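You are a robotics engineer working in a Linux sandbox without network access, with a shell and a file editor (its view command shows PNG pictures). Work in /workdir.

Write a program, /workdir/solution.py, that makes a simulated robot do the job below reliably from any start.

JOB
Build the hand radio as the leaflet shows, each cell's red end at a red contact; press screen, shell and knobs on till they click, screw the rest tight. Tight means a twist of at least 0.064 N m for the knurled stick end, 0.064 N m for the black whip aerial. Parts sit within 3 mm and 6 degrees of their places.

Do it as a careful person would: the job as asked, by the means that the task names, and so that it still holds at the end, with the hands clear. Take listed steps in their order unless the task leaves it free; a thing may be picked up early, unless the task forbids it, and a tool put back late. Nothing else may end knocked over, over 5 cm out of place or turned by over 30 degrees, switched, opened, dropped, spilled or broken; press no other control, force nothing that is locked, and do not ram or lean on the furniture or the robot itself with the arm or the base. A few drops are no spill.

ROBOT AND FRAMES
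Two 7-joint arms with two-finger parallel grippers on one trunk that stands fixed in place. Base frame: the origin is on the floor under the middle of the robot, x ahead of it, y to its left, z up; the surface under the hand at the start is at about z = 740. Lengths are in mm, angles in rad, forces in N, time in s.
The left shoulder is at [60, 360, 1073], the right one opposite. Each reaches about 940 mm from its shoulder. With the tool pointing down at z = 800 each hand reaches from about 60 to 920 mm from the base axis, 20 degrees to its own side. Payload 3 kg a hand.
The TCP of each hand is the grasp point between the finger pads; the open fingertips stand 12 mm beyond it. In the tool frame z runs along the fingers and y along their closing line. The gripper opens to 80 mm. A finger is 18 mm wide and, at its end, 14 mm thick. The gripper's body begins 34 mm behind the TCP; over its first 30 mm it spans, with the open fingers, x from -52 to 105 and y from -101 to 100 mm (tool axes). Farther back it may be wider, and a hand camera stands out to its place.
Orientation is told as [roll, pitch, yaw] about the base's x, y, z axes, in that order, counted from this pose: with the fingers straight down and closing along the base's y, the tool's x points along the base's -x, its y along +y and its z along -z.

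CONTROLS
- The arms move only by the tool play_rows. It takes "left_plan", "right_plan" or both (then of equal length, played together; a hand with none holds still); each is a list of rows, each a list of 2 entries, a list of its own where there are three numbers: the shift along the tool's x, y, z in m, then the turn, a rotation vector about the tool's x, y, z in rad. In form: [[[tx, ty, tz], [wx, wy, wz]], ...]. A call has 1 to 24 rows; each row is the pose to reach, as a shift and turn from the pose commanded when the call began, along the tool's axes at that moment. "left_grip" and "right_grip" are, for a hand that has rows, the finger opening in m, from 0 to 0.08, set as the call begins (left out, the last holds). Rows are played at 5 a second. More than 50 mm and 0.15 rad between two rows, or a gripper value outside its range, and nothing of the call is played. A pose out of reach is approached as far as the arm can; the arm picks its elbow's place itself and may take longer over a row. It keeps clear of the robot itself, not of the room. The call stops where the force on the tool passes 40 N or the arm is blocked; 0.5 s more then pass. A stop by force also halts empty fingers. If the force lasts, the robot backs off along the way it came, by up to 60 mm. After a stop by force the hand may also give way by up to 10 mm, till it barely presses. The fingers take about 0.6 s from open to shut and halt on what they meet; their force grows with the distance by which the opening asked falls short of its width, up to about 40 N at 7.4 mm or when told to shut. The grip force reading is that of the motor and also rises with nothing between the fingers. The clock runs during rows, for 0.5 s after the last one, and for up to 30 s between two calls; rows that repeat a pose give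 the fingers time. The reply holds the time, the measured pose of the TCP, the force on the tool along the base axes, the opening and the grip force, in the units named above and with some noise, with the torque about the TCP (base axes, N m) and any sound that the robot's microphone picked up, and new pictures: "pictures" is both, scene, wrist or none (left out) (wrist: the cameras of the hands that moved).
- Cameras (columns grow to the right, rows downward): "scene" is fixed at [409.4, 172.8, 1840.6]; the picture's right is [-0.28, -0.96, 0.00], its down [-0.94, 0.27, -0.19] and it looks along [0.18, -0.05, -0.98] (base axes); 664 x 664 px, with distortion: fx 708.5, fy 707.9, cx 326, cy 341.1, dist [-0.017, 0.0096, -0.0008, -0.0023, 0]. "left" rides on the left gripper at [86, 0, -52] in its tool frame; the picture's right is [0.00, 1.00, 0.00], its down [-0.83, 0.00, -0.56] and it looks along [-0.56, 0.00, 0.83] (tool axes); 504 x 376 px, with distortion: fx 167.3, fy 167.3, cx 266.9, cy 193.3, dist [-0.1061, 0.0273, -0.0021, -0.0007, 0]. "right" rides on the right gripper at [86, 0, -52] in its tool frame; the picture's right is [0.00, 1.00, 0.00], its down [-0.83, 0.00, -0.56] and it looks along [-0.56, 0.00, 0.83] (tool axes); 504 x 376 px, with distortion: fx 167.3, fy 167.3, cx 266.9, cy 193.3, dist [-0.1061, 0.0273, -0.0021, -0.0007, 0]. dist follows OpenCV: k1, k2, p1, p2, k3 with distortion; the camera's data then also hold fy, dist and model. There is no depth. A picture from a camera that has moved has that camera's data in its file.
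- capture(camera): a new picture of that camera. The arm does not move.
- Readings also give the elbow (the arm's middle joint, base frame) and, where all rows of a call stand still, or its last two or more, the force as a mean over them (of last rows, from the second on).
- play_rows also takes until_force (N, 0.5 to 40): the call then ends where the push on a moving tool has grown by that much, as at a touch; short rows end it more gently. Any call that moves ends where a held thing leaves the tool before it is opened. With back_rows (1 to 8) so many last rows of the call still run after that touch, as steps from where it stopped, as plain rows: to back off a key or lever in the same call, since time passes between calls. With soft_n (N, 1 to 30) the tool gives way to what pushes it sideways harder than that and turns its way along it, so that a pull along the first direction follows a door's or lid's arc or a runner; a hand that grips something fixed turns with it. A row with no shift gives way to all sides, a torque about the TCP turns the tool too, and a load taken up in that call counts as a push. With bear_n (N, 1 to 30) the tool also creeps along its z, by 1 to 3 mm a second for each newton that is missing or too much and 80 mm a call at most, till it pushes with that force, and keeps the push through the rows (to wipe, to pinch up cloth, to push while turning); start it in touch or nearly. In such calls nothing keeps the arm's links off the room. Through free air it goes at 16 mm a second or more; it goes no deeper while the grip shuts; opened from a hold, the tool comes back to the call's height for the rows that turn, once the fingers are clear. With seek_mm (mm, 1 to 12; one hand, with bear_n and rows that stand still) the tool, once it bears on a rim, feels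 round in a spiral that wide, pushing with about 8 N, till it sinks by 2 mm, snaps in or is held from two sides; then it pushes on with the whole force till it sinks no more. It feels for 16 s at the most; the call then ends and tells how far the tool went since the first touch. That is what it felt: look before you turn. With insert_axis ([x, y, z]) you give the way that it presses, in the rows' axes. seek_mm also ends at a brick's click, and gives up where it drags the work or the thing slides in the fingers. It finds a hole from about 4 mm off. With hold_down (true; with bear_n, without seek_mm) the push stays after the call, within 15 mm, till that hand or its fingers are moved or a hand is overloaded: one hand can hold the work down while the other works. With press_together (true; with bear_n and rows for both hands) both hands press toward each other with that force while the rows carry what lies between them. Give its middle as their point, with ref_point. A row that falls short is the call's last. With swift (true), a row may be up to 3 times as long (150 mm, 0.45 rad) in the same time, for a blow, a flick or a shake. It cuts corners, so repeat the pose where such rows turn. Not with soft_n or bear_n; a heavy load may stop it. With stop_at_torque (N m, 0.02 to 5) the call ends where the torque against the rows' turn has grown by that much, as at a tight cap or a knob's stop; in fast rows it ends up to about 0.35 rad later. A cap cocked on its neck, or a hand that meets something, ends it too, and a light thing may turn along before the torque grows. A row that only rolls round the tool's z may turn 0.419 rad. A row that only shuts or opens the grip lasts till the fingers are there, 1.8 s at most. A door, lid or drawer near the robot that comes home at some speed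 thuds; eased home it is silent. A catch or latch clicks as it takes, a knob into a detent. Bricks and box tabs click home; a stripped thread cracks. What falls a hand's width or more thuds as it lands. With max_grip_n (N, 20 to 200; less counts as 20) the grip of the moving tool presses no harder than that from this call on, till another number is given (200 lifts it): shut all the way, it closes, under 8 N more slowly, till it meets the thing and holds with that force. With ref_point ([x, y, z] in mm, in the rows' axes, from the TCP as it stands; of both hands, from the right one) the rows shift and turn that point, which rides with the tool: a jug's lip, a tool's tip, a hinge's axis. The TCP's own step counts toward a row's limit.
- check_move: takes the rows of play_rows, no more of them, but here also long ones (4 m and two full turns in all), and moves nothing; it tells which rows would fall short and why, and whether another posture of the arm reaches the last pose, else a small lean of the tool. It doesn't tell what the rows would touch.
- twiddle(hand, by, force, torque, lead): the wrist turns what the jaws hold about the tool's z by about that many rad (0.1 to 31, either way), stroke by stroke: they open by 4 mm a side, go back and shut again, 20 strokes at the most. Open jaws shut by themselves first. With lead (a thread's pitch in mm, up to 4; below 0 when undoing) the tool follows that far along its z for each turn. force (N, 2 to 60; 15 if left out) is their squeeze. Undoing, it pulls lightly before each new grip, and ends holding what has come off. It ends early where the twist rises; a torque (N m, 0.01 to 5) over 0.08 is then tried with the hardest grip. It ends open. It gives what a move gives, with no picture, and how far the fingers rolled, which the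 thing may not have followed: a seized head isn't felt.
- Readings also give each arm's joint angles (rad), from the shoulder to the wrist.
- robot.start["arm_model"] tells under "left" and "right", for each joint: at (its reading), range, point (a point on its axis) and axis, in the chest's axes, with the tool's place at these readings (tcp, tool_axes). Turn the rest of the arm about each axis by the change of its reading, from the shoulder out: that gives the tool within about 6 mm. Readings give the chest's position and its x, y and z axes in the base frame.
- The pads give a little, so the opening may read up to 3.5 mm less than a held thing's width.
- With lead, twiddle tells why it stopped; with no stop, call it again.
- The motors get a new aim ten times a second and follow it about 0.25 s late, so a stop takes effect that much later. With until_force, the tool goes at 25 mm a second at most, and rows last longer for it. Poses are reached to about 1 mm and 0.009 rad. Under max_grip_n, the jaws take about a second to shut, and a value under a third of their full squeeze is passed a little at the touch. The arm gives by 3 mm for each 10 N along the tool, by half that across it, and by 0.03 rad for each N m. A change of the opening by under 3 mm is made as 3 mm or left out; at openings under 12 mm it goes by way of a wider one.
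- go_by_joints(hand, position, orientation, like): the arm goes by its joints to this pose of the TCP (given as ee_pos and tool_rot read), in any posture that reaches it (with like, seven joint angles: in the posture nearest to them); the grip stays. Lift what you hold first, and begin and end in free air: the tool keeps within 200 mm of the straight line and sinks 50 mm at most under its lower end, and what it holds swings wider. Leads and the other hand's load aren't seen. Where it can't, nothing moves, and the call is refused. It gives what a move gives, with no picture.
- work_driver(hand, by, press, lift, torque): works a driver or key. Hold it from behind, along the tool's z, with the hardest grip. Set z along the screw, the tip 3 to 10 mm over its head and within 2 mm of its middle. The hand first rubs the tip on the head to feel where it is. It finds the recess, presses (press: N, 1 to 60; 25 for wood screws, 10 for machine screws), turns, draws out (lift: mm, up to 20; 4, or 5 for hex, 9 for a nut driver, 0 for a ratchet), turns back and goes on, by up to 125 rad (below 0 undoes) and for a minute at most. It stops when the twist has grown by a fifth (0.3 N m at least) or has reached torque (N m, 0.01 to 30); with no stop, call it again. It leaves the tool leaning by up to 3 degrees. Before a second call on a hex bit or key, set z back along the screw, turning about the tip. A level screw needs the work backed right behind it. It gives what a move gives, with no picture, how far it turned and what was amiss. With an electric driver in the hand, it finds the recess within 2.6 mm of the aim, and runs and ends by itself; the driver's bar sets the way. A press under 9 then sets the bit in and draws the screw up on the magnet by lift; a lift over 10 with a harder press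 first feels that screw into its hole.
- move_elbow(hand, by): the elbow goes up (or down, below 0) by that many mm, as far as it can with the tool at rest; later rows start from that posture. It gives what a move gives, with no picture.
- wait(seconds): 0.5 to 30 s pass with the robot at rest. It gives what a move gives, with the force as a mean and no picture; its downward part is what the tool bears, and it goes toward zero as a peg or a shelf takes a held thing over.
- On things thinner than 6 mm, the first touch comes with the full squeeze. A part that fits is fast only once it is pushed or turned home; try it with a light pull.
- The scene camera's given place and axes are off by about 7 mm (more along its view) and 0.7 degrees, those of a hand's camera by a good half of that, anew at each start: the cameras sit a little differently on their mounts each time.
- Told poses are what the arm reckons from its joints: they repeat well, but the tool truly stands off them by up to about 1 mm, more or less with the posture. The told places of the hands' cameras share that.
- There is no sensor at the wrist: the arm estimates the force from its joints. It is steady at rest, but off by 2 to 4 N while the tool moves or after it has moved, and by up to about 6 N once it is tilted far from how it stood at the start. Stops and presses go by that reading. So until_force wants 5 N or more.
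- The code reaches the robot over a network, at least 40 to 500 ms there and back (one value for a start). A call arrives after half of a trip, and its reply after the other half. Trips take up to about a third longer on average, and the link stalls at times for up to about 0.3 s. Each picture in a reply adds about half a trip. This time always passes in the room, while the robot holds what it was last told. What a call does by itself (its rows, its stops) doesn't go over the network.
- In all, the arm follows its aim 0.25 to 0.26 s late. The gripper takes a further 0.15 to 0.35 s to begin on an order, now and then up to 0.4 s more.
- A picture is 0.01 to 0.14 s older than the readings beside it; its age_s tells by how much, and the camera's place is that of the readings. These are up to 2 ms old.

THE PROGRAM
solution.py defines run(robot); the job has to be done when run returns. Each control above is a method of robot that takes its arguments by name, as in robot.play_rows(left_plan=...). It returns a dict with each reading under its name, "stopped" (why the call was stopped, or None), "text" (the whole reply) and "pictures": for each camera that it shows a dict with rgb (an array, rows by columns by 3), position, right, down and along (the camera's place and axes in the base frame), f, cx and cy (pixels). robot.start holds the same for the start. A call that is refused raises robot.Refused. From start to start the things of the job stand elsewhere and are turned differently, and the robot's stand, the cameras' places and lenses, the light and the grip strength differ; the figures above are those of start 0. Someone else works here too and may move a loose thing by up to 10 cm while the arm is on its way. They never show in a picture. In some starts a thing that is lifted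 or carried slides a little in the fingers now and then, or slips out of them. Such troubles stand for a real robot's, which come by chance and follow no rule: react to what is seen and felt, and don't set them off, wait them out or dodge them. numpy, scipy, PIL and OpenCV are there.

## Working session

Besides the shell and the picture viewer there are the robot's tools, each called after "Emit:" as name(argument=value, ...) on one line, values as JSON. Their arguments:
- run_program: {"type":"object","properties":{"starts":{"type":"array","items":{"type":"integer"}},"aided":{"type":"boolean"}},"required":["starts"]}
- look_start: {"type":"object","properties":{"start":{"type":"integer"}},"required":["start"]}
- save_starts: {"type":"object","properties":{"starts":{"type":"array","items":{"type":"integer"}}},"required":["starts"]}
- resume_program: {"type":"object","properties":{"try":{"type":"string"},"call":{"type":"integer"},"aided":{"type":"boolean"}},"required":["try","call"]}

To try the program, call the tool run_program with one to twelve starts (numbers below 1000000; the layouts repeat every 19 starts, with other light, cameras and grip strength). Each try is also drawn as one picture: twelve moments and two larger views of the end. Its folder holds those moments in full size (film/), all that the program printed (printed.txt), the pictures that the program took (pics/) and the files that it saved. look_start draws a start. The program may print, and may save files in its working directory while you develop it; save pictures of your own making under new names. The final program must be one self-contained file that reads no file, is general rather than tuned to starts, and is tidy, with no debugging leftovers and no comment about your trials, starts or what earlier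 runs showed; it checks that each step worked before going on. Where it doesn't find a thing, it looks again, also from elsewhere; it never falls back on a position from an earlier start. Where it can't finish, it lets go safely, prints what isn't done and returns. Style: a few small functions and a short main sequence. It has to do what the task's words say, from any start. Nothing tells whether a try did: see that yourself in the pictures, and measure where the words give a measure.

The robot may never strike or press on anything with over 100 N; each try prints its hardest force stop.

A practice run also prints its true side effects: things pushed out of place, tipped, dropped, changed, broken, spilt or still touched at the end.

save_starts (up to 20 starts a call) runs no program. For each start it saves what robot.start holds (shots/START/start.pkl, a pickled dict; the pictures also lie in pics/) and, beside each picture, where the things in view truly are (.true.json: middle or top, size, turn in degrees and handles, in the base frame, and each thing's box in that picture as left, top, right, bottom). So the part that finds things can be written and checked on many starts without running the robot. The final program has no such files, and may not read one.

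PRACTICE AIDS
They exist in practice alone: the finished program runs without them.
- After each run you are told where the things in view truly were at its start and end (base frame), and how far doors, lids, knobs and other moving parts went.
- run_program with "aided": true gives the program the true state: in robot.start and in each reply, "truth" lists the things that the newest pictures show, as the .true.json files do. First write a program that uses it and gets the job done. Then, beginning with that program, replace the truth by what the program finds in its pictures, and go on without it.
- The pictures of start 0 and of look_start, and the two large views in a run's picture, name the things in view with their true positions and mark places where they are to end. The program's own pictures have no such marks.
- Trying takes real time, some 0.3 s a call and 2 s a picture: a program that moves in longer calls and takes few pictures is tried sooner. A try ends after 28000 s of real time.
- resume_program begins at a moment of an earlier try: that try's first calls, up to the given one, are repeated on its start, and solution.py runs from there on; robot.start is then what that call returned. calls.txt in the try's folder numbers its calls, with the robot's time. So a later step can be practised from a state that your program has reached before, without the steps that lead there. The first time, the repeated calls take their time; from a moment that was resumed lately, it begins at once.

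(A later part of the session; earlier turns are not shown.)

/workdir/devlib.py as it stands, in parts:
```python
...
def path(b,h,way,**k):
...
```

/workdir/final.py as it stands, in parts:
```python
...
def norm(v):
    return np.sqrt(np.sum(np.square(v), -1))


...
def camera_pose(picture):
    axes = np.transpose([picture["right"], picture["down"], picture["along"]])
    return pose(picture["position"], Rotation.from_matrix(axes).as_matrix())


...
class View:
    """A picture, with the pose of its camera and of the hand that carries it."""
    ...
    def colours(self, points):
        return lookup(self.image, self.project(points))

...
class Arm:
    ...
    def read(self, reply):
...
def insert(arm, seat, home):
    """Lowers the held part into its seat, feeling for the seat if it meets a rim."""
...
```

Emit:
run_program(starts=[212,213,214,215,216,217,218,219,220,221,222,223], aided=false)

```text
start 212: the program ran to its end; ended at 1930 s after 633 calls; force stops 0; side effects: none; picture: runs/026_start212/film.png
truly, at the start (base frame, mm): round cell middle [501.0, 228.0, 756.0], turned -21.0 degrees; red stick gimbal middle [641.0, 281.0, 773.0], turned 55.0 degrees; trim pot middle [464.0, -89.0, 761.0], turned -160.0 degrees; round cell middle [589.0, 205.0, 758.0], turned -90.0 degrees; blue stick gimbal middle [665.0, 140.0, 773.0], turned -90.0 degrees; trim pot middle [493.0, 153.0, 761.0], turned -82.0 degrees; small speaker middle [739.0, -147.0, 758.0], turned -107.0 degrees; main circuit board middle [631.0, 65.0, 761.0], turned -90.0 degrees; sender module middle [743.0, 282.0, 769.0], turned -109.0 degrees; radio screen middle [740.0, 140.0, 761.0], turned -90.0 degrees; upper radio shell middle [655.0, -345.0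, 769.0], turned -90.0 degrees; orange trim knob middle [476.0, -245.0, 747.0], turned -63.0 degrees; orange trim knob middle [529.0, -198.0, 756.0], turned 17.0 degrees; knurled stick end middle [527.0, -154.0, 755.0], turned 173.0 degrees; knurled stick end middle [522.0, -233.0, 755.0], turned 156.0 degrees; black whip aerial middle [755.0, -260.0, 790.0], turned -90.0 degrees
truly, at the end (base frame, mm): red stick gimbal middle [649.0, -50.0, 778.0], turned 91.0 degrees; blue stick gimbal middle [650.0, -150.0, 778.0], turned 1.0 degrees; radio screen middle [641.0, -100.0, 772.0], turned -89.0 degrees; upper radio shell middle [650.0, -100.0, 781.0], turned -89.0 degrees; orange trim knob middle [693.0, -158.0, 793.0], turned -63.0 degrees; orange trim knob middle [691.0, -42.0, 793.0], turned 25.0 degrees; knurled stick end middle [649.0, -50.0, 802.0], turned 126.0 degrees; knurled stick end middle [650.0, -150.0, 802.0], turned 164.0 degrees; black whip aerial middle [695.0, -100.0, 828.0], turned -89.0 degrees
Trying again: the aerial has slid in the fingers.
The radio is built.

start 213: the program ran to its end; ended at 2194 s after 752 calls; force stops 0; side effects: none; picture: runs/026_start213/film.png
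truly, at the start (base frame, mm): round cell middle [534.0, 282.0, 754.0], turned 3.0 degrees; red stick gimbal middle [837.0, 305.0, 773.0], turned -159.0 degrees; trim pot middle [599.0, 115.0, 770.0], turned -178.0 degrees; round cell middle [639.0, 355.0, 758.0], turned -90.0 degrees; blue stick gimbal middle [739.0, 449.0, 771.0], turned -55.0 degrees; trim pot middle [527.0, 219.0, 751.0], turned 35.0 degrees; small speaker middle [791.0, 160.0, 758.0], turned 114.0 degrees; main circuit board middle [681.0, 215.0, 761.0], turned -90.0 degrees; sender module middle [898.0, 324.0, 760.0], turned 61.0 degrees; radio screen middle [675.0, 435.0, 761.0], turned -101.0 degrees; upper radio shell middle [705.0, -195.0, 769.0], turned -90.0 degrees; orange trim knob middle [406.0, -67.0, 747.0], turned -125.0 degrees; orange trim knob middle [538.0, -74.0, 747.0], turned 54.0 degrees; knurled stick end middle [587.0, -85.0, 755.0], turned 170.0 degrees; knurled stick end middle [582.0, -141.0, 755.0], turned 118.0 degrees; black whip aerial middle [805.0, -110.0, 790.0], turned -90.0 degrees
truly, at the end (base frame, mm): red stick gimbal middle [700.0, 100.0, 778.0], turned 90.0 degrees; blue stick gimbal middle [701.0, 0.0, 778.0], turned -90.0 degrees; sender module middle [746.0, 50.0, 774.0], turned 92.0 degrees; radio screen middle [692.0, 50.0, 772.0], turned -90.0 degrees; upper radio shell middle [701.0, 50.0, 781.0], turned -90.0 degrees; orange trim knob middle [743.0, -8.0, 793.0], turned -118.0 degrees; orange trim knob middle [742.0, 108.0, 793.0], turned 51.0 degrees; knurled stick end middle [700.0, 100.0, 802.0], turned -114.0 degrees; knurled stick end middle [701.0, 0.0, 802.0], turned -62.0 degrees; black whip aerial middle [746.0, 50.0, 828.0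], turned -79.0 degrees
Trying again: the sender slipped out of the fingers.
Trying again: the blue gimbal slipped out of the fingers.
Trying again: the blue gimbal slipped out of the fingers.
The radio is built.

start 214: the program ran to its end; ended at 1983 s after 748 calls; force stops 0; side effects: none; picture: runs/026_start214/film.png
truly, at the start (base frame, mm): round cell middle [357.0, 76.0, 749.0], turned -3.0 degrees; red stick gimbal middle [807.0, 326.0, 770.0], turned 50.0 degrees; trim pot middle [466.0, -53.0, 761.0], turned 129.0 degrees; round cell middle [589.0, 255.0, 758.0], turned -90.0 degrees; blue stick gimbal middle [849.0, 217.0, 764.0], turned 110.0 degrees; trim pot middle [477.0, 65.0, 749.0], turned -118.0 degrees; small speaker middle [737.0, 134.0, 758.0], turned -44.0 degrees; main circuit board middle [631.0, 115.0, 761.0], turned -90.0 degrees; sender module middle [780.0, 209.0, 769.0], turned 146.0 degrees; radio screen middle [590.0, 374.0, 757.0], turned -75.0 degrees; upper radio shell middle [655.0, -295.0, 769.0], turned -90.0 degrees; orange trim knob middle [519.0, -70.0, 756.0], turned 134.0 degrees; orange trim knob middle [409.0, -275.0, 747.0], turned -33.0 degrees; knurled stick end middle [462.0, -241.0, 746.0], turned -58.0 degrees; knurled stick end middle [491.0, -404.0, 746.0], turned 74.0 degrees; black whip aerial middle [755.0, -210.0, 790.0], turned -90.0 degrees
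truly, at the end (base frame, mm): red stick gimbal middle [650.0, 0.0, 778.0], turned 179.0 degrees; blue stick gimbal middle [649.0, -100.0, 778.0], turned -1.0 degrees; sender module middle [694.0, -51.0, 774.0], turned 91.0 degrees; radio screen middle [640.0, -50.0, 772.0], turned -91.0 degrees; upper radio shell middle [649.0, -50.0, 781.0], turned -91.0 degrees; orange trim knob middle [692.0, 7.0, 793.0], turned 141.0 degrees; orange trim knob middle [691.0, -109.0, 793.0], turned -73.0 degrees; knurled stick end middle [650.0, 0.0, 802.0], turned -125.0 degrees; knurled stick end middle [649.0, -100.0, 802.0], turned 47.0 degrees; black whip aerial middle [694.0, -51.0, 828.0], turned -87.0 degrees
Trying again: the cell slipped out of the fingers.
Trying again: the cell has slid in the fingers.
Trying again: the cell slipped out of the fingers.
Trying again: the stick end slipped out of the fingers.
The radio is built.

start 215: the program ran to its end; ended at 1926 s after 692 calls; force stops 0; side effects: none; picture: runs/026_start215/film.png
truly, at the start (base frame, mm): round cell middle [535.0, 214.0, 754.0], turned -166.0 degrees; red stick gimbal middle [753.0, 319.0, 773.0], turned -122.0 degrees; trim pot middle [538.0, 297.0, 761.0], turned 109.0 degrees; round cell middle [639.0, 255.0, 758.0], turned -90.0 degrees; blue stick gimbal middle [907.0, 297.0, 764.0], turned -45.0 degrees; trim pot middle [561.0, -27.0, 770.0], turned -99.0 degrees; small speaker middle [800.0, 11.0, 758.0], turned -136.0 degrees; main circuit board middle [681.0, 115.0, 761.0], turned -90.0 degrees; sender module middle [645.0, 332.0, 769.0], turned -155.0 degrees; radio screen middle [863.0, 210.0, 752.0], turned -61.0 degrees; upper radio shell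 middle [705.0, -295.0, 769.0], turned -90.0 degrees; orange trim knob middle [596.0, -421.0, 756.0], turned 140.0 degrees; orange trim knob middle [536.0, -201.0, 747.0], turned -98.0 degrees; knurled stick end middle [566.0, -322.0, 755.0], turned -166.0 degrees; knurled stick end middle [546.0, -353.0, 746.0], turned -158.0 degrees; black whip aerial middle [805.0, -210.0, 790.0], turned -90.0 degrees
truly, at the end (base frame, mm): red stick gimbal middle [699.0, -1.0, 778.0], turned -89.0 degrees; blue stick gimbal middle [700.0, -101.0, 778.0], turned -89.0 degrees; sender module middle [745.0, -50.0, 774.0], turned -89.0 degrees; radio screen middle [691.0, -50.0, 772.0], turned 90.0 degrees; upper radio shell middle [700.0, -51.0, 781.0], turned -90.0 degrees; orange trim knob middle [742.0, -108.0, 793.0], turned 145.0 degrees; orange trim knob middle [742.0, 7.0, 793.0], turned -89.0 degrees; knurled stick end middle [699.0, -1.0, 802.0], turned -136.0 degrees; knurled stick end middle [700.0, -101.0, 802.0], turned -174.0 degrees; black whip aerial middle [745.0, -50.0, 828.0], turned -96.0 degrees
Trying again: the sender has slid in the fingers.
Trying again: the pot has slid in the fingers.
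The radio is built.

start 216: the program ran to its end; ended at 1702 s after 626 calls; force stops 0; side effects: none; picture: runs/026_start216/film.png
truly, at the start (base frame, mm): round cell middle [481.0, 355.0, 749.0], turned -64.0 degrees; red stick gimbal middle [779.0, 438.0, 773.0], turned 83.0 degrees; trim pot middle [567.0, 412.0, 770.0], turned 16.0 degrees; round cell middle [589.0, 355.0, 758.0], turned -90.0 degrees; blue stick gimbal middle [665.0, 290.0, 773.0], turned -90.0 degrees; trim pot middle [479.0, 131.0, 751.0], turned -147.0 degrees; small speaker middle [639.0, 168.0, 758.0], turned -42.0 degrees; main circuit board middle [631.0, 215.0, 761.0], turned -90.0 degrees; sender module middle [642.0, 452.0, 760.0], turned -3.0 degrees; radio screen middle [838.0, 324.0, 752.0], turned 10.0 degrees; upper radio shell middle [655.0, -195.0, 769.0], turned -90.0 degrees; orange trim knob middle [491.0, -145.0, 747.0], turned 138.0 degrees; orange trim knob middle [545.0, -77.0, 756.0], turned -136.0 degrees; knurled stick end middle [489.0, -208.0, 746.0], turned -81.0 degrees; knurled stick end middle [491.0, -251.0, 746.0], turned -147.0 degrees; black whip aerial middle [755.0, -110.0, 790.0], turned -90.0 degrees
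truly, at the end (base frame, mm): red stick gimbal middle [651.0, 99.0, 778.0], turned 91.0 degrees; blue stick gimbal middle [651.0, -1.0, 778.0], turned -90.0 degrees; sender module middle [696.0, 49.0, 774.0], turned -89.0 degrees; radio screen middle [642.0, 49.0, 772.0], turned 90.0 degrees; upper radio shell middle [651.0, 49.0, 781.0], turned -90.0 degrees; orange trim knob middle [693.0, -9.0, 793.0], turned 137.0 degrees; orange trim knob middle [693.0, 107.0, 793.0], turned -136.0 degrees; knurled stick end middle [651.0, 99.0, 802.0], turned -118.0 degrees; knurled stick end middle [651.0, -1.0, 802.0], turned -173.0 degrees; black whip aerial middle [696.0, 49.0, 828.0], turned -71.0 degrees
Trying again: the upper shell is not where it was.
The radio is built.

start 217: the program ran to its end; ended at 1557 s after 562 calls; force stops 0; side effects: none; picture: runs/026_start217/film.png
truly, at the start (base frame, mm): round cell middle [439.0, 114.0, 749.0], turned -37.0 degrees; red stick gimbal middle [628.0, 465.0, 764.0], turned -3.0 degrees; trim pot middle [496.0, 160.0, 761.0], turned -88.0 degrees; round cell middle [589.0, 305.0, 758.0], turned -90.0 degrees; blue stick gimbal middle [665.0, 240.0, 773.0], turned -90.0 degrees; trim pot middle [535.0, 73.0, 770.0], turned 118.0 degrees; small speaker middle [735.0, 24.0, 758.0], turned 162.0 degrees; main circuit board middle [631.0, 165.0, 761.0], turned -90.0 degrees; sender module middle [850.0, 347.0, 760.0], turned -15.0 degrees; radio screen middle [710.0, 376.0, 761.0], turned 163.0 degrees; upper radio shell middle [655.0, -245.0, 769.0], turned -90.0 degrees; orange trim knob middle [529.0, -21.0, 756.0], turned -156.0 degrees; orange trim knob middle [570.0, -371.0,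 756.0], turned -146.0 degrees; knurled stick end middle [477.0, -107.0, 746.0], turned 70.0 degrees; knurled stick end middle [407.0, -200.0, 746.0], turned -66.0 degrees; black whip aerial middle [755.0, -160.0, 790.0], turned -90.0 degrees
truly, at the end (base frame, mm): red stick gimbal middle [651.0, 50.0, 778.0], turned 0.0 degrees; blue stick gimbal middle [649.0, -50.0, 778.0], turned -90.0 degrees; sender module middle [695.0, 0.0, 774.0], turned -89.0 degrees; radio screen middle [641.0, 0.0, 772.0], turned 90.0 degrees; upper radio shell middle [650.0, 0.0, 781.0], turned -90.0 degrees; orange trim knob middle [693.0, 58.0, 793.0], turned -161.0 degrees; orange trim knob middle [692.0, -58.0, 793.0], turned -156.0 degrees; knurled stick end middle [651.0, 50.0, 802.0], turned 153.0 degrees; knurled stick end middle [649.0, -50.0, 802.0], turned -147.0 degrees; black whip aerial middle [695.0, 0.0, 828.0], turned -85.0 degrees
The radio is built.

start 218: the program ran to its end; ended at 1742 s after 571 calls; force stops 0; side effects: none; picture: runs/026_start218/film.png
truly, at the start (base frame, mm): round cell middle [608.0, 340.0, 758.0], turned 69.0 degrees; red stick gimbal middle [888.0, 286.0, 764.0], turned 115.0 degrees; trim pot middle [504.0, 148.0, 761.0], turned 115.0 degrees; round cell middle [639.0, 255.0, 758.0], turned -90.0 degrees; blue stick gimbal middle [715.0, 190.0, 773.0], turned -90.0 degrees; trim pot middle [606.0, -28.0, 770.0], turned 23.0 degrees; small speaker middle [787.0, 38.0, 758.0], turned 44.0 degrees; main circuit board middle [681.0, 115.0, 761.0], turned -90.0 degrees; sender module middle [837.0, 359.0, 765.0], turned 63.0 degrees; radio screen middle [661.0, 331.0, 761.0], turned -72.0 degrees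; upper radio shell middle [705.0, -295.0, 769.0], turned -90.0 degrees; orange trim knob middle [614.0, -428.0, 756.0], turned -170.0 degrees; orange trim knob middle [547.0, -378.0, 747.0], turned -180.0 degrees; knurled stick end middle [480.0, -162.0, 746.0], turned -150.0 degrees; knurled stick end middle [455.0, -215.0, 746.0], turned -159.0 degrees; black whip aerial middle [805.0, -210.0, 790.0], turned -90.0 degrees
truly, at the end (base frame, mm): red stick gimbal middle [701.0, 0.0, 778.0], turned -179.0 degrees; blue stick gimbal middle [701.0, -100.0, 778.0], turned -90.0 degrees; main circuit board middle [702.0, -51.0, 763.0], turned -90.0 degrees; sender module middle [746.0, -50.0, 774.0], turned -89.0 degrees; radio screen middle [692.0, -51.0, 772.0], turned -90.0 degrees; upper radio shell middle [701.0, -50.0, 781.0], turned -90.0 degrees; orange trim knob middle [743.0, -108.0, 793.0], turned 179.0 degrees; orange trim knob middle [743.0, 8.0, 793.0], turned 169.0 degrees; knurled stick end middle [701.0, 0.0, 802.0], turned 153.0 degrees; knurled stick end middle [701.0, -100.0, 802.0], turned -68.0 degrees; black whip aerial middle [746.0, -50.0, 828.0], turned -87.0 degrees
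The radio is built.

start 219: the program ran to its end; ended at 1662 s after 603 calls; force stops 0; side effects: none; picture: runs/026_start219/film.png
truly, at the start (base frame, mm): round cell middle [544.0, 305.0, 758.0], turned -90.0 degrees; red stick gimbal middle [606.0, 402.0, 770.0], turned 20.0 degrees; trim pot middle [484.0, 228.0, 749.0], turned 53.0 degrees; round cell middle [589.0, 305.0, 758.0], turned -90.0 degrees; blue stick gimbal middle [739.0, 378.0, 773.0], turned -84.0 degrees; trim pot middle [532.0, 368.0, 770.0], turned -165.0 degrees; small speaker middle [754.0, 144.0, 758.0], turned 99.0 degrees; main circuit board middle [631.0, 165.0, 761.0], turned -90.0 degrees; sender module middle [805.0, 381.0, 765.0], turned -168.0 degrees; radio screen middle [832.0, 245.0, 752.0], turned 167.0 degrees; upper radio shell middle [655.0, -245.0, 769.0], turned -90.0 degrees; orange trim knob middle [468.0, -158.0, 747.0], turned 163.0 degrees; orange trim knob middle [488.0, -371.0, 747.0], turned -111.0 degrees; knurled stick end middle [477.0, -23.0, 746.0], turned -38.0 degrees; knurled stick end middle [537.0, -129.0, 755.0], turned 57.0 degrees; black whip aerial middle [755.0, -160.0, 790.0], turned -90.0 degrees
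truly, at the end (base frame, mm): red stick gimbal middle [650.0, 49.0, 778.0], turned 1.0 degrees; blue stick gimbal middle [650.0, -51.0, 778.0], turned -90.0 degrees; sender module middle [695.0, 0.0, 774.0], turned -89.0 degrees; radio screen middle [641.0, -1.0, 772.0], turned 90.0 degrees; upper radio shell middle [650.0, -1.0, 781.0], turned -90.0 degrees; orange trim knob middle [693.0, 57.0, 793.0], turned 161.0 degrees; orange trim knob middle [693.0, -59.0, 793.0], turned -112.0 degrees; knurled stick end middle [650.0, 49.0, 802.0], turned -170.0 degrees; knurled stick end middle [650.0, -51.0, 802.0], turned 142.0 degrees; black whip aerial middle [695.0, 0.0, 828.0], turned -93.0 degrees
Trying again: the fingers met something beside the pot.
The radio is built.

start 220: the program ran to its end; ended at 1762 s after 631 calls; force stops 0; side effects: none; picture: runs/026_start220/film.png
truly, at the start (base frame, mm): round cell middle [433.0, 180.0, 749.0], turned 99.0 degrees; red stick gimbal middle [649.0, 328.0, 773.0], turned -173.0 degrees; trim pot middle [540.0, -67.0, 770.0], turned 125.0 degrees; round cell middle [589.0, 255.0, 758.0], turned -90.0 degrees; blue stick gimbal middle [665.0, 190.0, 773.0], turned -90.0 degrees; trim pot middle [526.0, 9.0, 770.0], turned 158.0 degrees; small speaker middle [756.0, 100.0, 758.0], turned 97.0 degrees; main circuit board middle [631.0, 115.0, 761.0], turned -90.0 degrees; sender module middle [858.0, 185.0, 760.0], turned -21.0 degrees; radio screen middle [747.0, 326.0, 761.0], turned 136.0 degrees; upper radio shell middle [655.0, -295.0, 769.0], turned -90.0 degrees; orange trim knob middle [446.0, -173.0, 747.0], turned -16.0 degrees; orange trim knob middle [421.0, -239.0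, 747.0], turned 105.0 degrees; knurled stick end middle [473.0, -49.0, 746.0], turned 131.0 degrees; knurled stick end middle [527.0, -205.0, 755.0], turned 47.0 degrees; black whip aerial middle [755.0, -210.0, 790.0], turned -90.0 degrees
truly, at the end (base frame, mm): red stick gimbal middle [649.0, 0.0, 778.0], turned -179.0 degrees; blue stick gimbal middle [650.0, -100.0, 778.0], turned -89.0 degrees; radio screen middle [641.0, -49.0, 772.0], turned 90.0 degrees; upper radio shell middle [650.0, -50.0, 781.0], turned -89.0 degrees; orange trim knob middle [692.0, 8.0, 793.0], turned -16.0 degrees; orange trim knob middle [692.0, -108.0, 793.0], turned 100.0 degrees; knurled stick end middle [649.0, 0.0, 802.0], turned -92.0 degrees; knurled stick end middle [650.0, -100.0, 802.0], turned 146.0 degrees; black whip aerial middle [695.0, -49.0, 828.0], turned -77.0 degrees
Trying again: the stick end has slid in the fingers.
The radio is built.

start 221: the program ran to its end; ended at 1684 s after 628 calls; force stops 0; side effects: none; picture: runs/026_start221/film.png
truly, at the start (base frame, mm): round cell middle [451.0, 292.0, 749.0], turned -101.0 degrees; red stick gimbal middle [658.0, 264.0, 773.0], turned 25.0 degrees; trim pot middle [520.0, 57.0, 770.0], turned -123.0 degrees; round cell middle [589.0, 205.0, 758.0], turned -90.0 degrees; blue stick gimbal middle [665.0, 140.0, 773.0], turned -90.0 degrees; trim pot middle [469.0, 77.0, 751.0], turned 10.0 degrees; small speaker middle [782.0, -59.0, 758.0], turned -73.0 degrees; main circuit board middle [631.0, 65.0, 761.0], turned -90.0 degrees; sender module middle [725.0, 264.0, 769.0], turned -37.0 degrees; radio screen middle [810.0, 271.0, 752.0], turned -73.0 degrees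; upper radio shell middle [655.0, -345.0, 769.0], turned -90.0 degrees; orange trim knob middle [466.0, -166.0, 747.0], turned 38.0 degrees; orange trim knob middle [470.0, -231.0, 747.0], turned 21.0 degrees; knurled stick end middle [394.0, -269.0, 746.0], turned -74.0 degrees; knurled stick end middle [521.0, -359.0, 755.0], turned -149.0 degrees; black whip aerial middle [755.0, -260.0, 790.0], turned -90.0 degrees
truly, at the end (base frame, mm): red stick gimbal middle [651.0, -51.0, 778.0], turned 1.0 degrees; blue stick gimbal middle [650.0, -150.0, 778.0], turned 1.0 degrees; sender module middle [696.0, -101.0, 774.0], turned -89.0 degrees; radio screen middle [642.0, -101.0, 772.0], turned -90.0 degrees; upper radio shell middle [651.0, -100.0, 781.0], turned -90.0 degrees; orange trim knob middle [693.0, -43.0, 793.0], turned 46.0 degrees; orange trim knob middle [692.0, -159.0, 793.0], turned 23.0 degrees; knurled stick end middle [650.0, -150.0, 802.0], turned -120.0 degrees; knurled stick end middle [651.0, -51.0, 802.0], turned -163.0 degrees; black whip aerial middle [696.0, -101.0, 828.0], turned -95.0 degrees
Trying again: the stick end is not under the hand.
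Trying again: the stick end is not where it was.
The radio is built.

start 222: the program ran to its end; ended at 1958 s after 661 calls; force stops 0; side effects: none; picture: runs/026_start222/film.png
truly, at the start (base frame, mm): round cell middle [555.0, 394.0, 757.0], turned 169.0 degrees; red stick gimbal middle [796.0, 430.0, 773.0], turned -117.0 degrees; trim pot middle [581.0, 239.0, 770.0], turned 94.0 degrees; round cell middle [639.0, 355.0, 758.0], turned -90.0 degrees; blue stick gimbal middle [662.0, 453.0, 770.0], turned 170.0 degrees; trim pot middle [540.0, 357.0, 761.0], turned -5.0 degrees; small speaker middle [822.0, 143.0, 758.0], turned 91.0 degrees; main circuit board middle [681.0, 215.0, 761.0], turned -90.0 degrees; sender module middle [735.0, 411.0, 769.0], turned -176.0 degrees; radio screen middle [860.0, 319.0, 752.0], turned 88.0 degrees; upper radio shell middle [705.0, -195.0, 769.0], turned -90.0 degrees; orange trim knob middle [550.0, -204.0, 752.0], turned 15.0 degrees; orange trim knob middle [537.0, -3.0, 747.0], turned 148.0 degrees; knurled stick end middle [560.0, -133.0, 755.0], turned -135.0 degrees; knurled stick end middle [488.0, -134.0, 746.0], turned 163.0 degrees; black whip aerial middle [805.0, -110.0, 790.0], turned -90.0 degrees
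truly, at the end (base frame, mm): red stick gimbal middle [699.0, 100.0, 778.0], turned -89.0 degrees; blue stick gimbal middle [700.0, 0.0, 778.0], turned -179.0 degrees; radio screen middle [691.0, 50.0, 772.0], turned -90.0 degrees; upper radio shell middle [700.0, 50.0, 781.0], turned -90.0 degrees; orange trim knob middle [742.0, -8.0, 793.0], turned 6.0 degrees; orange trim knob middle [742.0, 108.0, 793.0], turned 146.0 degrees; knurled stick end middle [699.0, 100.0, 802.0], turned -160.0 degrees; knurled stick end middle [700.0, 0.0, 802.0], turned -130.0 degrees; black whip aerial middle [745.0, 50.0, 828.0], turned -77.0 degrees
Trying again: the board slipped out of the fingers.
Trying again: the screen has slid in the fingers.
The radio is built.

start 223: the program ran to its end; ended at 2150 s after 785 calls; force stops 0; side effects: none; picture: runs/026_start223/film.png
truly, at the start (base frame, mm): round cell middle [582.0, 489.0, 749.0], turned -38.0 degrees; red stick gimbal middle [625.0, 402.0, 770.0], turned -69.0 degrees; trim pot middle [461.0, -2.0, 761.0], turned 90.0 degrees; round cell middle [589.0, 305.0, 758.0], turned -90.0 degrees; blue stick gimbal middle [665.0, 240.0, 773.0], turned -90.0 degrees; trim pot middle [460.0, 73.0, 761.0], turned 132.0 degrees; small speaker middle [768.0, 90.0, 758.0], turned 112.0 degrees; main circuit board middle [631.0, 165.0, 761.0], turned -90.0 degrees; sender module middle [772.0, 424.0, 748.0], turned -149.0 degrees; radio screen middle [838.0, 285.0, 752.0], turned -32.0 degrees; upper radio shell middle [655.0, -245.0, 769.0], turned -90.0 degrees; orange trim knob middle [539.0, -368.0, 756.0], turned 113.0 degrees; orange trim knob middle [594.0, -370.0, 756.0], turned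 -125.0 degrees; knurled stick end middle [545.0, -127.0, 755.0], turned 177.0 degrees; knurled stick end middle [493.0, -267.0, 746.0], turned -17.0 degrees; black whip aerial middle [755.0, -160.0, 790.0], turned -90.0 degrees
truly, at the end (base frame, mm): red stick gimbal middle [651.0, 50.0, 778.0], turned -91.0 degrees; blue stick gimbal middle [650.0, -50.0, 778.0], turned -90.0 degrees; main circuit board middle [652.0, 0.0, 763.0], turned -90.0 degrees; sender module middle [695.0, -1.0, 774.0], turned -89.0 degrees; radio screen middle [642.0, 0.0, 772.0], turned -90.0 degrees; upper radio shell middle [650.0, 0.0, 781.0], turned -91.0 degrees; orange trim knob middle [692.0, -58.0, 793.0], turned 100.0 degrees; orange trim knob middle [693.0, 58.0, 793.0], turned -117.0 degrees; knurled stick end middle [651.0, 50.0, 802.0], turned 149.0 degrees; knurled stick end middle [650.0, -50.0, 802.0], turned 178.0 degrees; black whip aerial middle [695.0, -1.0, 828.0], turned -81.0 degrees
Trying again: the cell slipped out of the fingers.
Trying again: the sender slipped out of the fingers.
Trying again: the sender did not go in.
Trying again: the stick end slipped out of the fingers.
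The radio is built.
```

```bash
cd /workdir && ls runs/026_start212 runs/026_start212/film && head -c 1500 runs/026_start212/calls.txt && grep -n twiddle runs/026_start212/calls.txt | cut -c1-400 && sed -n 1,60p rq.py
```

```text
runs/026_start212:
calls.txt
film
film.png
pics
printed.txt
solution.py

runs/026_start212/film:
00_0s.png
01_56s.png
02_144s.png
03_239s.png
04_410s.png
05_570s.png
06_741s.png
07_898s.png
08_1140s.png
09_1416s.png
10_1739s.png
11_1930s.png
1 3.3 s play_rows
2 4.9 s go_by_joints
3 9.7 s play_rows
4 10.7 s play_rows
5 14.9 s play_rows
6 15.9 s play_rows
7 18.4 s play_rows
8 19.5 s play_rows
9 23.4 s play_rows
10 24.5 s play_rows
11 27.6 s play_rows
12 28.7 s play_rows
13 31.3 s play_rows
14 32.4 s play_rows
15 34.9 s play_rows
16 35.9 s play_rows
17 38.2 s play_rows
18 39.2 s play_rows
19 41.4 s play_rows
20 42.5 s play_rows
21 45.2 s play_rows
22 46.2 s play_rows
23 48.5 s play_rows
24 49.6 s play_rows
25 56.1 s play_rows
26 57.6 s go_by_joints
27 62.4 s play_rows
28 63.5 s play_rows
29 67.5 s play_rows
30 68.6 s play_rows
31 71.1 s play_rows
32 72.2 s play_rows
33 76.3 s play_rows
34 77.4 s play_rows
35 80.7 s play_rows
36 81.8 s play_rows
37 84.4 s play_rows
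38 85.5 s play_rows
39 88.0 s play_rows
40 89.1 s play_rows
41 91.3 s play_rows
42 92.4 s play_rows
43 94.5 s play_rows
44 95.6 s play_rows
45 98.3 s play_rows
46 99.3 s play_rows
47 101.6 s play_rows
48 102.6 s play_rows
49 114.9 s play_rows
50 116.7 s go_by_joints
51 121.0 s play_rows
52 122.0 s play_rows
53 127.8 s play_rows
54 128.8 s play_rows
55 136.3 s play_rows
56 138.1 s go_by_joints
57 142.6 s play_rows
58 143.6 s play_rows
59 148.8 s play_rows
60 149.8 s play_rows
61 155.8 s play_rows
62 156.9 s play_rows
63 160.3 s play_rows
64 161.4 s play_rows
65 168.7 s play_rows
66 170.6 s go_by_joints
67 174.1 s play_rows
68 175.2 s play_rows
69 179.8 s play_rows
70 180.8 s play_rows
71 185.1 s play_rows
72 186.2 s play_rows
73 189.8 s play_rows
74 190.9 s509:509 1301.4 s twiddle
510:510 1361.6 s twiddle
511:511 1403.5 s twiddle
560:560 1573.8 s twiddle
561:561 1634.0 s twiddle
562:562 1676.4 s twiddle
623:623 1880.0 s twiddle
624:624 1915.0 s twiddle
"""calibrated views of a run of the final program (no trace); view.n is the picture's number"""
from rp import *
from ck import show
def num(f): return int(f.split('/')[-1].split('_')[0])
class Replay:
    def __init__(s,run):
        s.run=run; st=int(run.split('start')[1]); cache=f'/workdir/v/rq_{run}.pkl'
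        F=sorted(glob.glob(f'/workdir/runs/{run}/pics/*.png'),key=num)
        s.scenes={num(f):f for f in F if 'scene' in f.split('/')[-1]}
        s.P={num(f):f for f in F if num(f) and num(f) not in s.scenes}
        start=pickle.load(open(f'/workdir/shots/{st%19}/start.pkl','rb'))
        for k in start['pictures']: start['pictures'][k]=dict(start['pictures'][k],**pic(f'/workdir/runs/{run}/pics/000_{k}.png')) if k=='scene' else start['pictures'][k]
        s.arms=arms=set_up(R(start)); s.bench=arms[0].bench
        first=sorted(s.scenes)[1]
        if os.path.exists(cache):
            s.bench.tray,d=pickle.load(open(cache,'rb'))
            for a,x in zip(arms,d): a.mount,a.bias,a.gains=x
            return
        for a in arms:
            a.mount=TOLD; N=[n for n in s.P if n<first and a.side in s.P[n].split('/')[-1]]
            a.gains=white_balance(pic(s.P[N[0]])['rgb'])
            V=[s.view(n) for n in N]; near,far=V[:4],V[4:11]; tune(a,near,far)
            tune(a,near+[s.view(n) for n in N[-4:]],far)
        pickle.dump((s.bench.tray,[(a.mount,a.bias,a.gains) for a in arms]),open(cache,'wb'))
    def view(s,n,opening=80):
        a=s.arms['right' in s.P[n].split('/')[-1]]; p=pic(s.P[n]); p['rgb']=p['rgb']*a.gains
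        tool=inv(a.bias)@camera_pose(p)@inv(TOLD); v=View(p,tool@a.mount,tool,opening); v.n=n; return v
def sheet(ims,w,out='/workdir/v/a.png'):
    ims=list(ims); ims+=[np.zeros_like(ims[0])]*(-len(ims)%w)
    cv2.imwrite(out,np.vstack([np.hstack(ims[k:k+w]) for k in range(0,len(ims),w)]))
```

View /workdir/runs/026_start223/film.png

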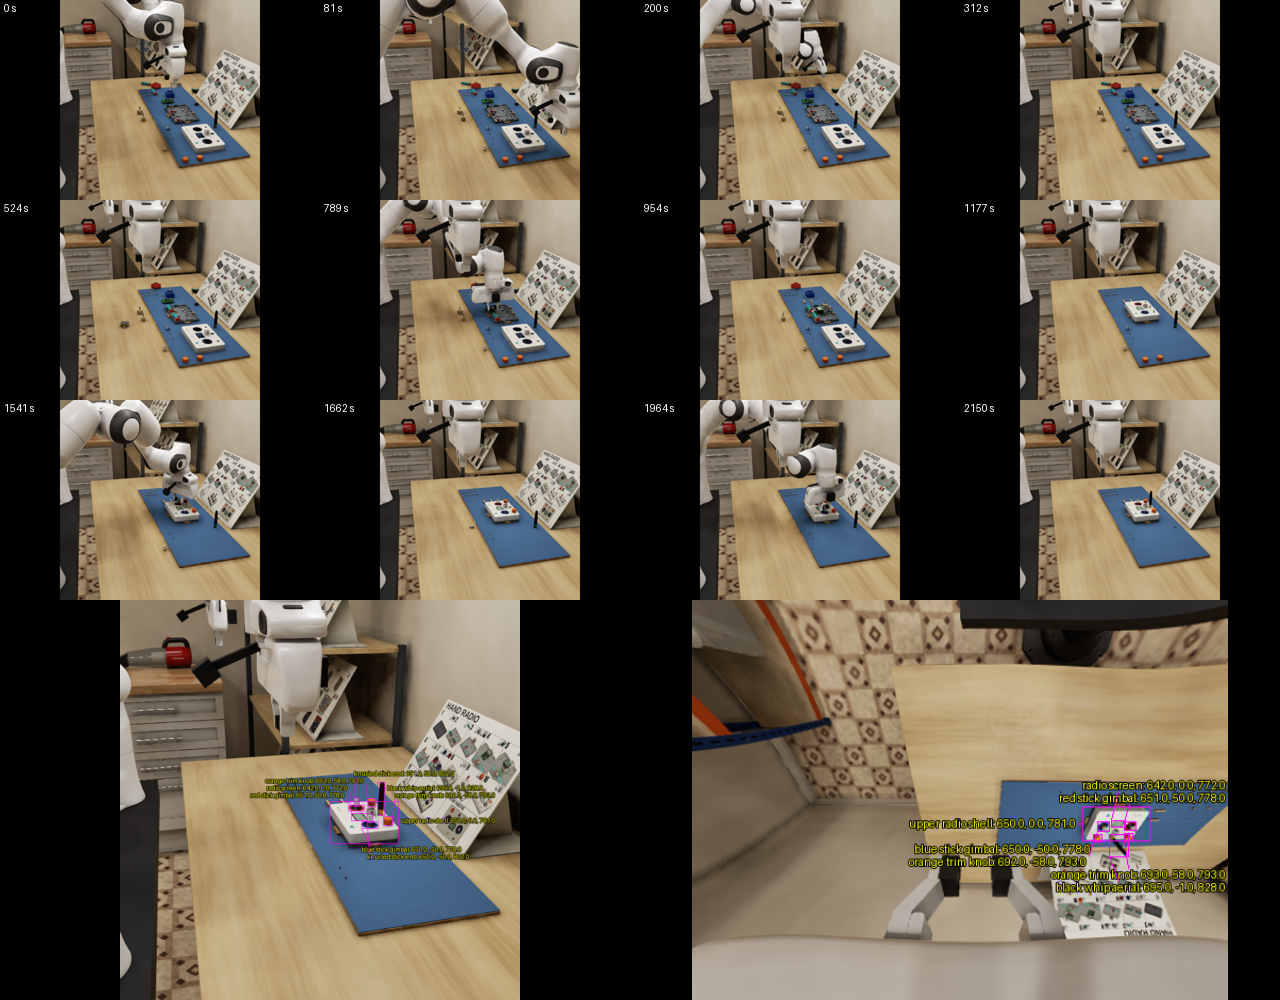

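```bash
cd /workdir && cat > t70.py <<'EOF'
import sys, glob, json, cv2, numpy as np
run=sys.argv[1]
def num(f): return int(f.split('/')[-1].split('_')[0])
# for every try: the hand pictures that look straight down on the open radio from ~125 mm
rows=[]
for d in sorted(glob.glob(f'/workdir/runs/{run}_start*')):
    F=sorted([f for f in glob.glob(d+'/pics/*.png')],key=num)
    sc=[f for f in F if 'scene' in f.split('/')[-1]]
    print(d,len(F),len(sc),[num(f) for f in sc])
print(open(F[5].replace('.png','.json')).read()[:600])
EOF
python t70.py 026
```

```text
/workdir/runs/026_start212 200 19 [0, 145, 146, 173, 200, 225, 248, 272, 296, 323, 349, 375, 408, 445, 471, 493, 571, 625, 647]
/workdir/runs/026_start213 255 21 [0, 153, 154, 182, 220, 236, 300, 323, 346, 369, 392, 436, 462, 478, 541, 587, 615, 639, 662, 731, 778]
/workdir/runs/026_start214 243 22 [0, 141, 142, 160, 197, 223, 254, 309, 332, 355, 383, 424, 467, 493, 515, 543, 582, 606, 631, 686, 708, 778]
/workdir/runs/026_start215 224 20 [0, 140, 141, 168, 192, 218, 254, 278, 303, 361, 385, 428, 456, 478, 520, 546, 571, 595, 648, 719]
/workdir/runs/026_start216 207 19 [0, 155, 156, 180, 204, 227, 252, 276, 300, 340, 363, 386, 409, 425, 477, 501, 527, 583, 655]
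/workdir/runs/026_start217 181 18 [0, 148, 149, 175, 206, 232, 256, 279, 302, 325, 350, 373, 396, 426, 451, 473, 522, 580]
/workdir/runs/026_start218 189 18 [0, 148, 149, 173, 202, 228, 255, 278, 301, 326, 353, 395, 418, 445, 472, 494, 545, 595]
/workdir/runs/026_start219 193 19 [0, 141, 142, 166, 190, 215, 241, 265, 288, 307, 364, 387, 410, 437, 470, 500, 522, 575, 629]
/workdir/runs/026_start220 196 19 [0, 145, 146, 170, 198, 246, 272, 300, 325, 352, 375, 398, 421, 457, 483, 509, 565, 619, 657]
/workdir/runs/026_start221 200 20 [0, 141, 142, 170, 197, 220, 247, 274, 297, 322, 364, 388, 416, 449, 477, 501, 534, 548, 601, 655]
/workdir/runs/026_start222 216 20 [0, 149, 150, 174, 198, 224, 250, 268, 307, 333, 390, 413, 436, 458, 480, 515, 541, 584, 637, 689]
/workdir/runs/026_start223 256 22 [0, 149, 150, 166, 216, 239, 255, 320, 359, 384, 408, 433, 459, 484, 508, 534, 564, 586, 608, 681, 727, 806]
{"position": [603.3, 38.2, 925.5], "right": [0.5134, 0.8581, -0.0008], "down": [0.7088, -0.4236, 0.564], "along": [0.4836, -0.2902, -0.8257], "f": 167.3, "cx": 266.9, "cy": 193.3, "fy": 167.3, "dist": [-0.1061, 0.0273, -0.0021, -0.0007, 0], "model": "radial", "age_s": 0.036}
```

```bash
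cd /workdir && cat > t70.py <<'EOF'
import sys, glob, json, cv2, numpy as np
sys.path.insert(0,'/workdir')
import final as S
run=sys.argv[1]
def num(f): return int(f.split('/')[-1].split('_')[0])
def load(f):
    p=json.load(open(f.replace('.png','.json'))); p['rgb']=cv2.imread(f)[...,::-1].copy(); return p
tiles=[]
for d in sorted(glob.glob(f'/workdir/runs/{run}_start*')):
    F=sorted(glob.glob(d+'/pics/*.png'),key=num); st=int(d.split('start')[1])
    truth=json.load(open(glob.glob(f'/workdir/shots/{st%19}/**/*scene*.true.json',recursive=True)[0]))
    things=truth if isinstance(truth,list) else truth.get('things',truth)
    b=[t for t in things if 'aerial' in str(t)][0]; m=b.get('middle')
    tray=np.array([m[0]-105,m[1]+160,749.])
    cand=[]
    for i,f in enumerate(F[:-1]):
        if 'scene' in f.split('/')[-1] or 'scene' in F[i+1].split('/')[-1]: continue
        a,c=(np.array(json.load(open(g.replace('.png','.json')))['position']) for g in (f,F[i+1]))
        if np.linalg.norm(a-tray-[0,32,145])<45 and np.linalg.norm(c-tray-[0,-32,145])<45 and i>60: cand.append(i)
    i=cand[-1]; halves=[]
    for f,side in ((F[i],1),(F[i+1],-1)):
        p=load(f); v=S.View(p,S.camera_pose(p)); v.image=p['rgb'].astype(np.float32)
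        x,y=np.meshgrid(np.arange(72,-72,-.45),np.arange(96,0,-.45) if side>0 else np.arange(0,-96,-.45),indexing='ij')
        halves.append(v.colours(tray+np.stack([x,y,0*x+20],-1)))
    im=np.hstack(halves).clip(0,255).astype(np.uint8)[...,::-1].copy()
    cv2.putText(im,f'{st} #{num(F[i])}',(4,16),0,.55,(0,255,255),2); tiles.append(im)
tiles+=[np.zeros_like(tiles[0])]*(-len(tiles)%3)
cv2.imwrite('/workdir/v/a.png',np.vstack([np.hstack(tiles[k:k+3]) for k in range(0,len(tiles),3)]))
EOF
python t70.py 026
```

```text
Traceback (most recent call last):
  File "/workdir/t70.py", line 14, in <module>
    tray=np.array([m[0]-105,m[1]+160,749.])
                   ~^^^
TypeError: 'NoneType' object is not subscriptable
```

View /workdir/v/a.png

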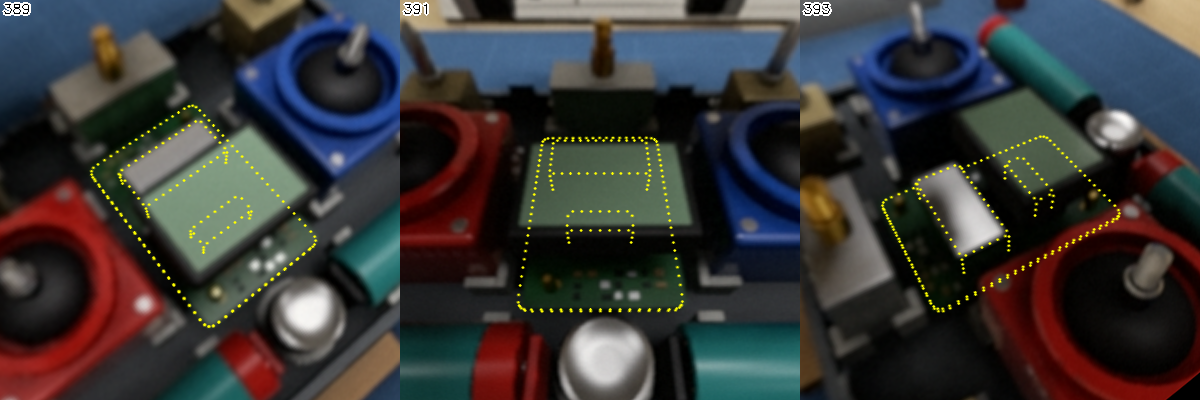

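```bash
cd /workdir && f=$(ls shots/3/pics/*scene*.true.json shots/3/*scene*.true.json 2>/dev/null | head -1); python - <<EOF
import json
t=json.load(open("$f")); t=t if isinstance(t,list) else t.get('things',t)
print([x for x in t if 'aerial' in str(x)])
EOF
```

```text
[{'name': 'black whip aerial', 'centre': [755.0, -260.0, 790.0], 'size': [13.0, 13.0, 83.0], 'yaw': -90.0, 'tilt': 0, 'foot_top_z': [749.0, 832.0], 'box': [533, 271, 556, 291]}]
```

```bash
cd /workdir && sed -i "s/m=b.get('middle')/m=b['centre']/" t70.py && python t70.py 026
```

```text
(no output)
```

View /workdir/v/a.png

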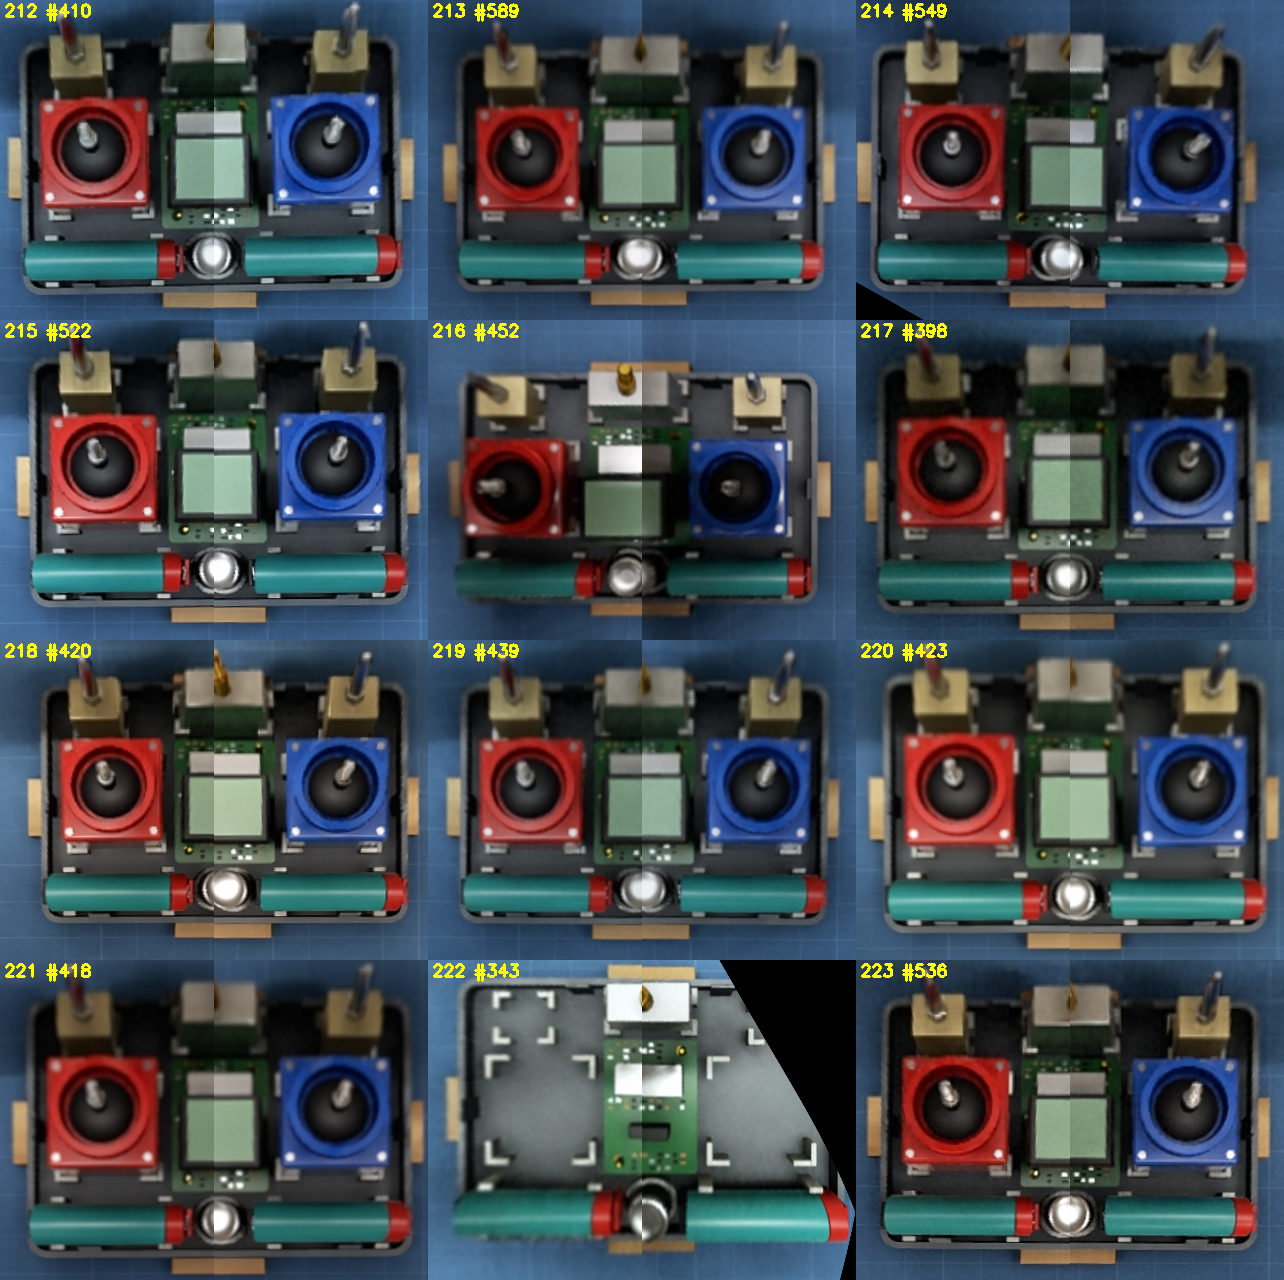

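```bash
cd /workdir && cat > t71.py <<'EOF'
import sys, glob, json, cv2, numpy as np
sys.path.insert(0,'/workdir')
import final as S
def num(f): return int(f.split('/')[-1].split('_')[0])
def load(f):
    p=json.load(open(f.replace('.png','.json'))); p['rgb']=cv2.imread(f)[...,::-1].copy(); return p
tiles=[]
for d in sorted(glob.glob('/workdir/runs/026_start*')):
    F=sorted(glob.glob(d+'/pics/*.png'),key=num); st=int(d.split('start')[1])
    truth=json.load(open(glob.glob(f'/workdir/shots/{st%19}/**/*scene*.true.json',recursive=True)[0]))
    things=truth if isinstance(truth,list) else truth.get('things',truth)
    m=[t for t in things if 'aerial' in str(t)][0]['centre']; tray=np.array([m[0]-105,m[1]+160,749.])
    f=[f for f in F if num(f)>0 and 'left' in f.split('/')[-1]][1]
    p=load(f); v=S.View(p,S.camera_pose(p)); v.image=p['rgb'].astype(np.float32)
    x,y=np.meshgrid(np.arange(-20,-70,-.33),np.arange(105,-105,-.33),indexing='ij')
    im=v.colours(tray+np.stack([x,y,0*x+17],-1)).clip(0,255).astype(np.uint8)[...,::-1].copy()
    cv2.putText(im,f'{st}',(4,16),0,.55,(0,255,255),2); tiles.append(im)
A=np.vstack([np.hstack(tiles[k:k+2]) for k in range(0,12,2)])
F=sorted(glob.glob('/workdir/runs/026_start222/pics/*.png'),key=num)
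G=[f for f in F if 515<num(f)<525][:2]
B=np.hstack([cv2.resize(cv2.imread(f)[40:300,90:440],(A.shape[1]//2,470)) for f in G]); print(G)
cv2.imwrite('/workdir/v/a.png',np.vstack([A[:,:B.shape[1]],B]))
EOF
python t71.py
```

```text
['/workdir/runs/026_start222/pics/517_right.png', '/workdir/runs/026_start222/pics/519_right.png']
```

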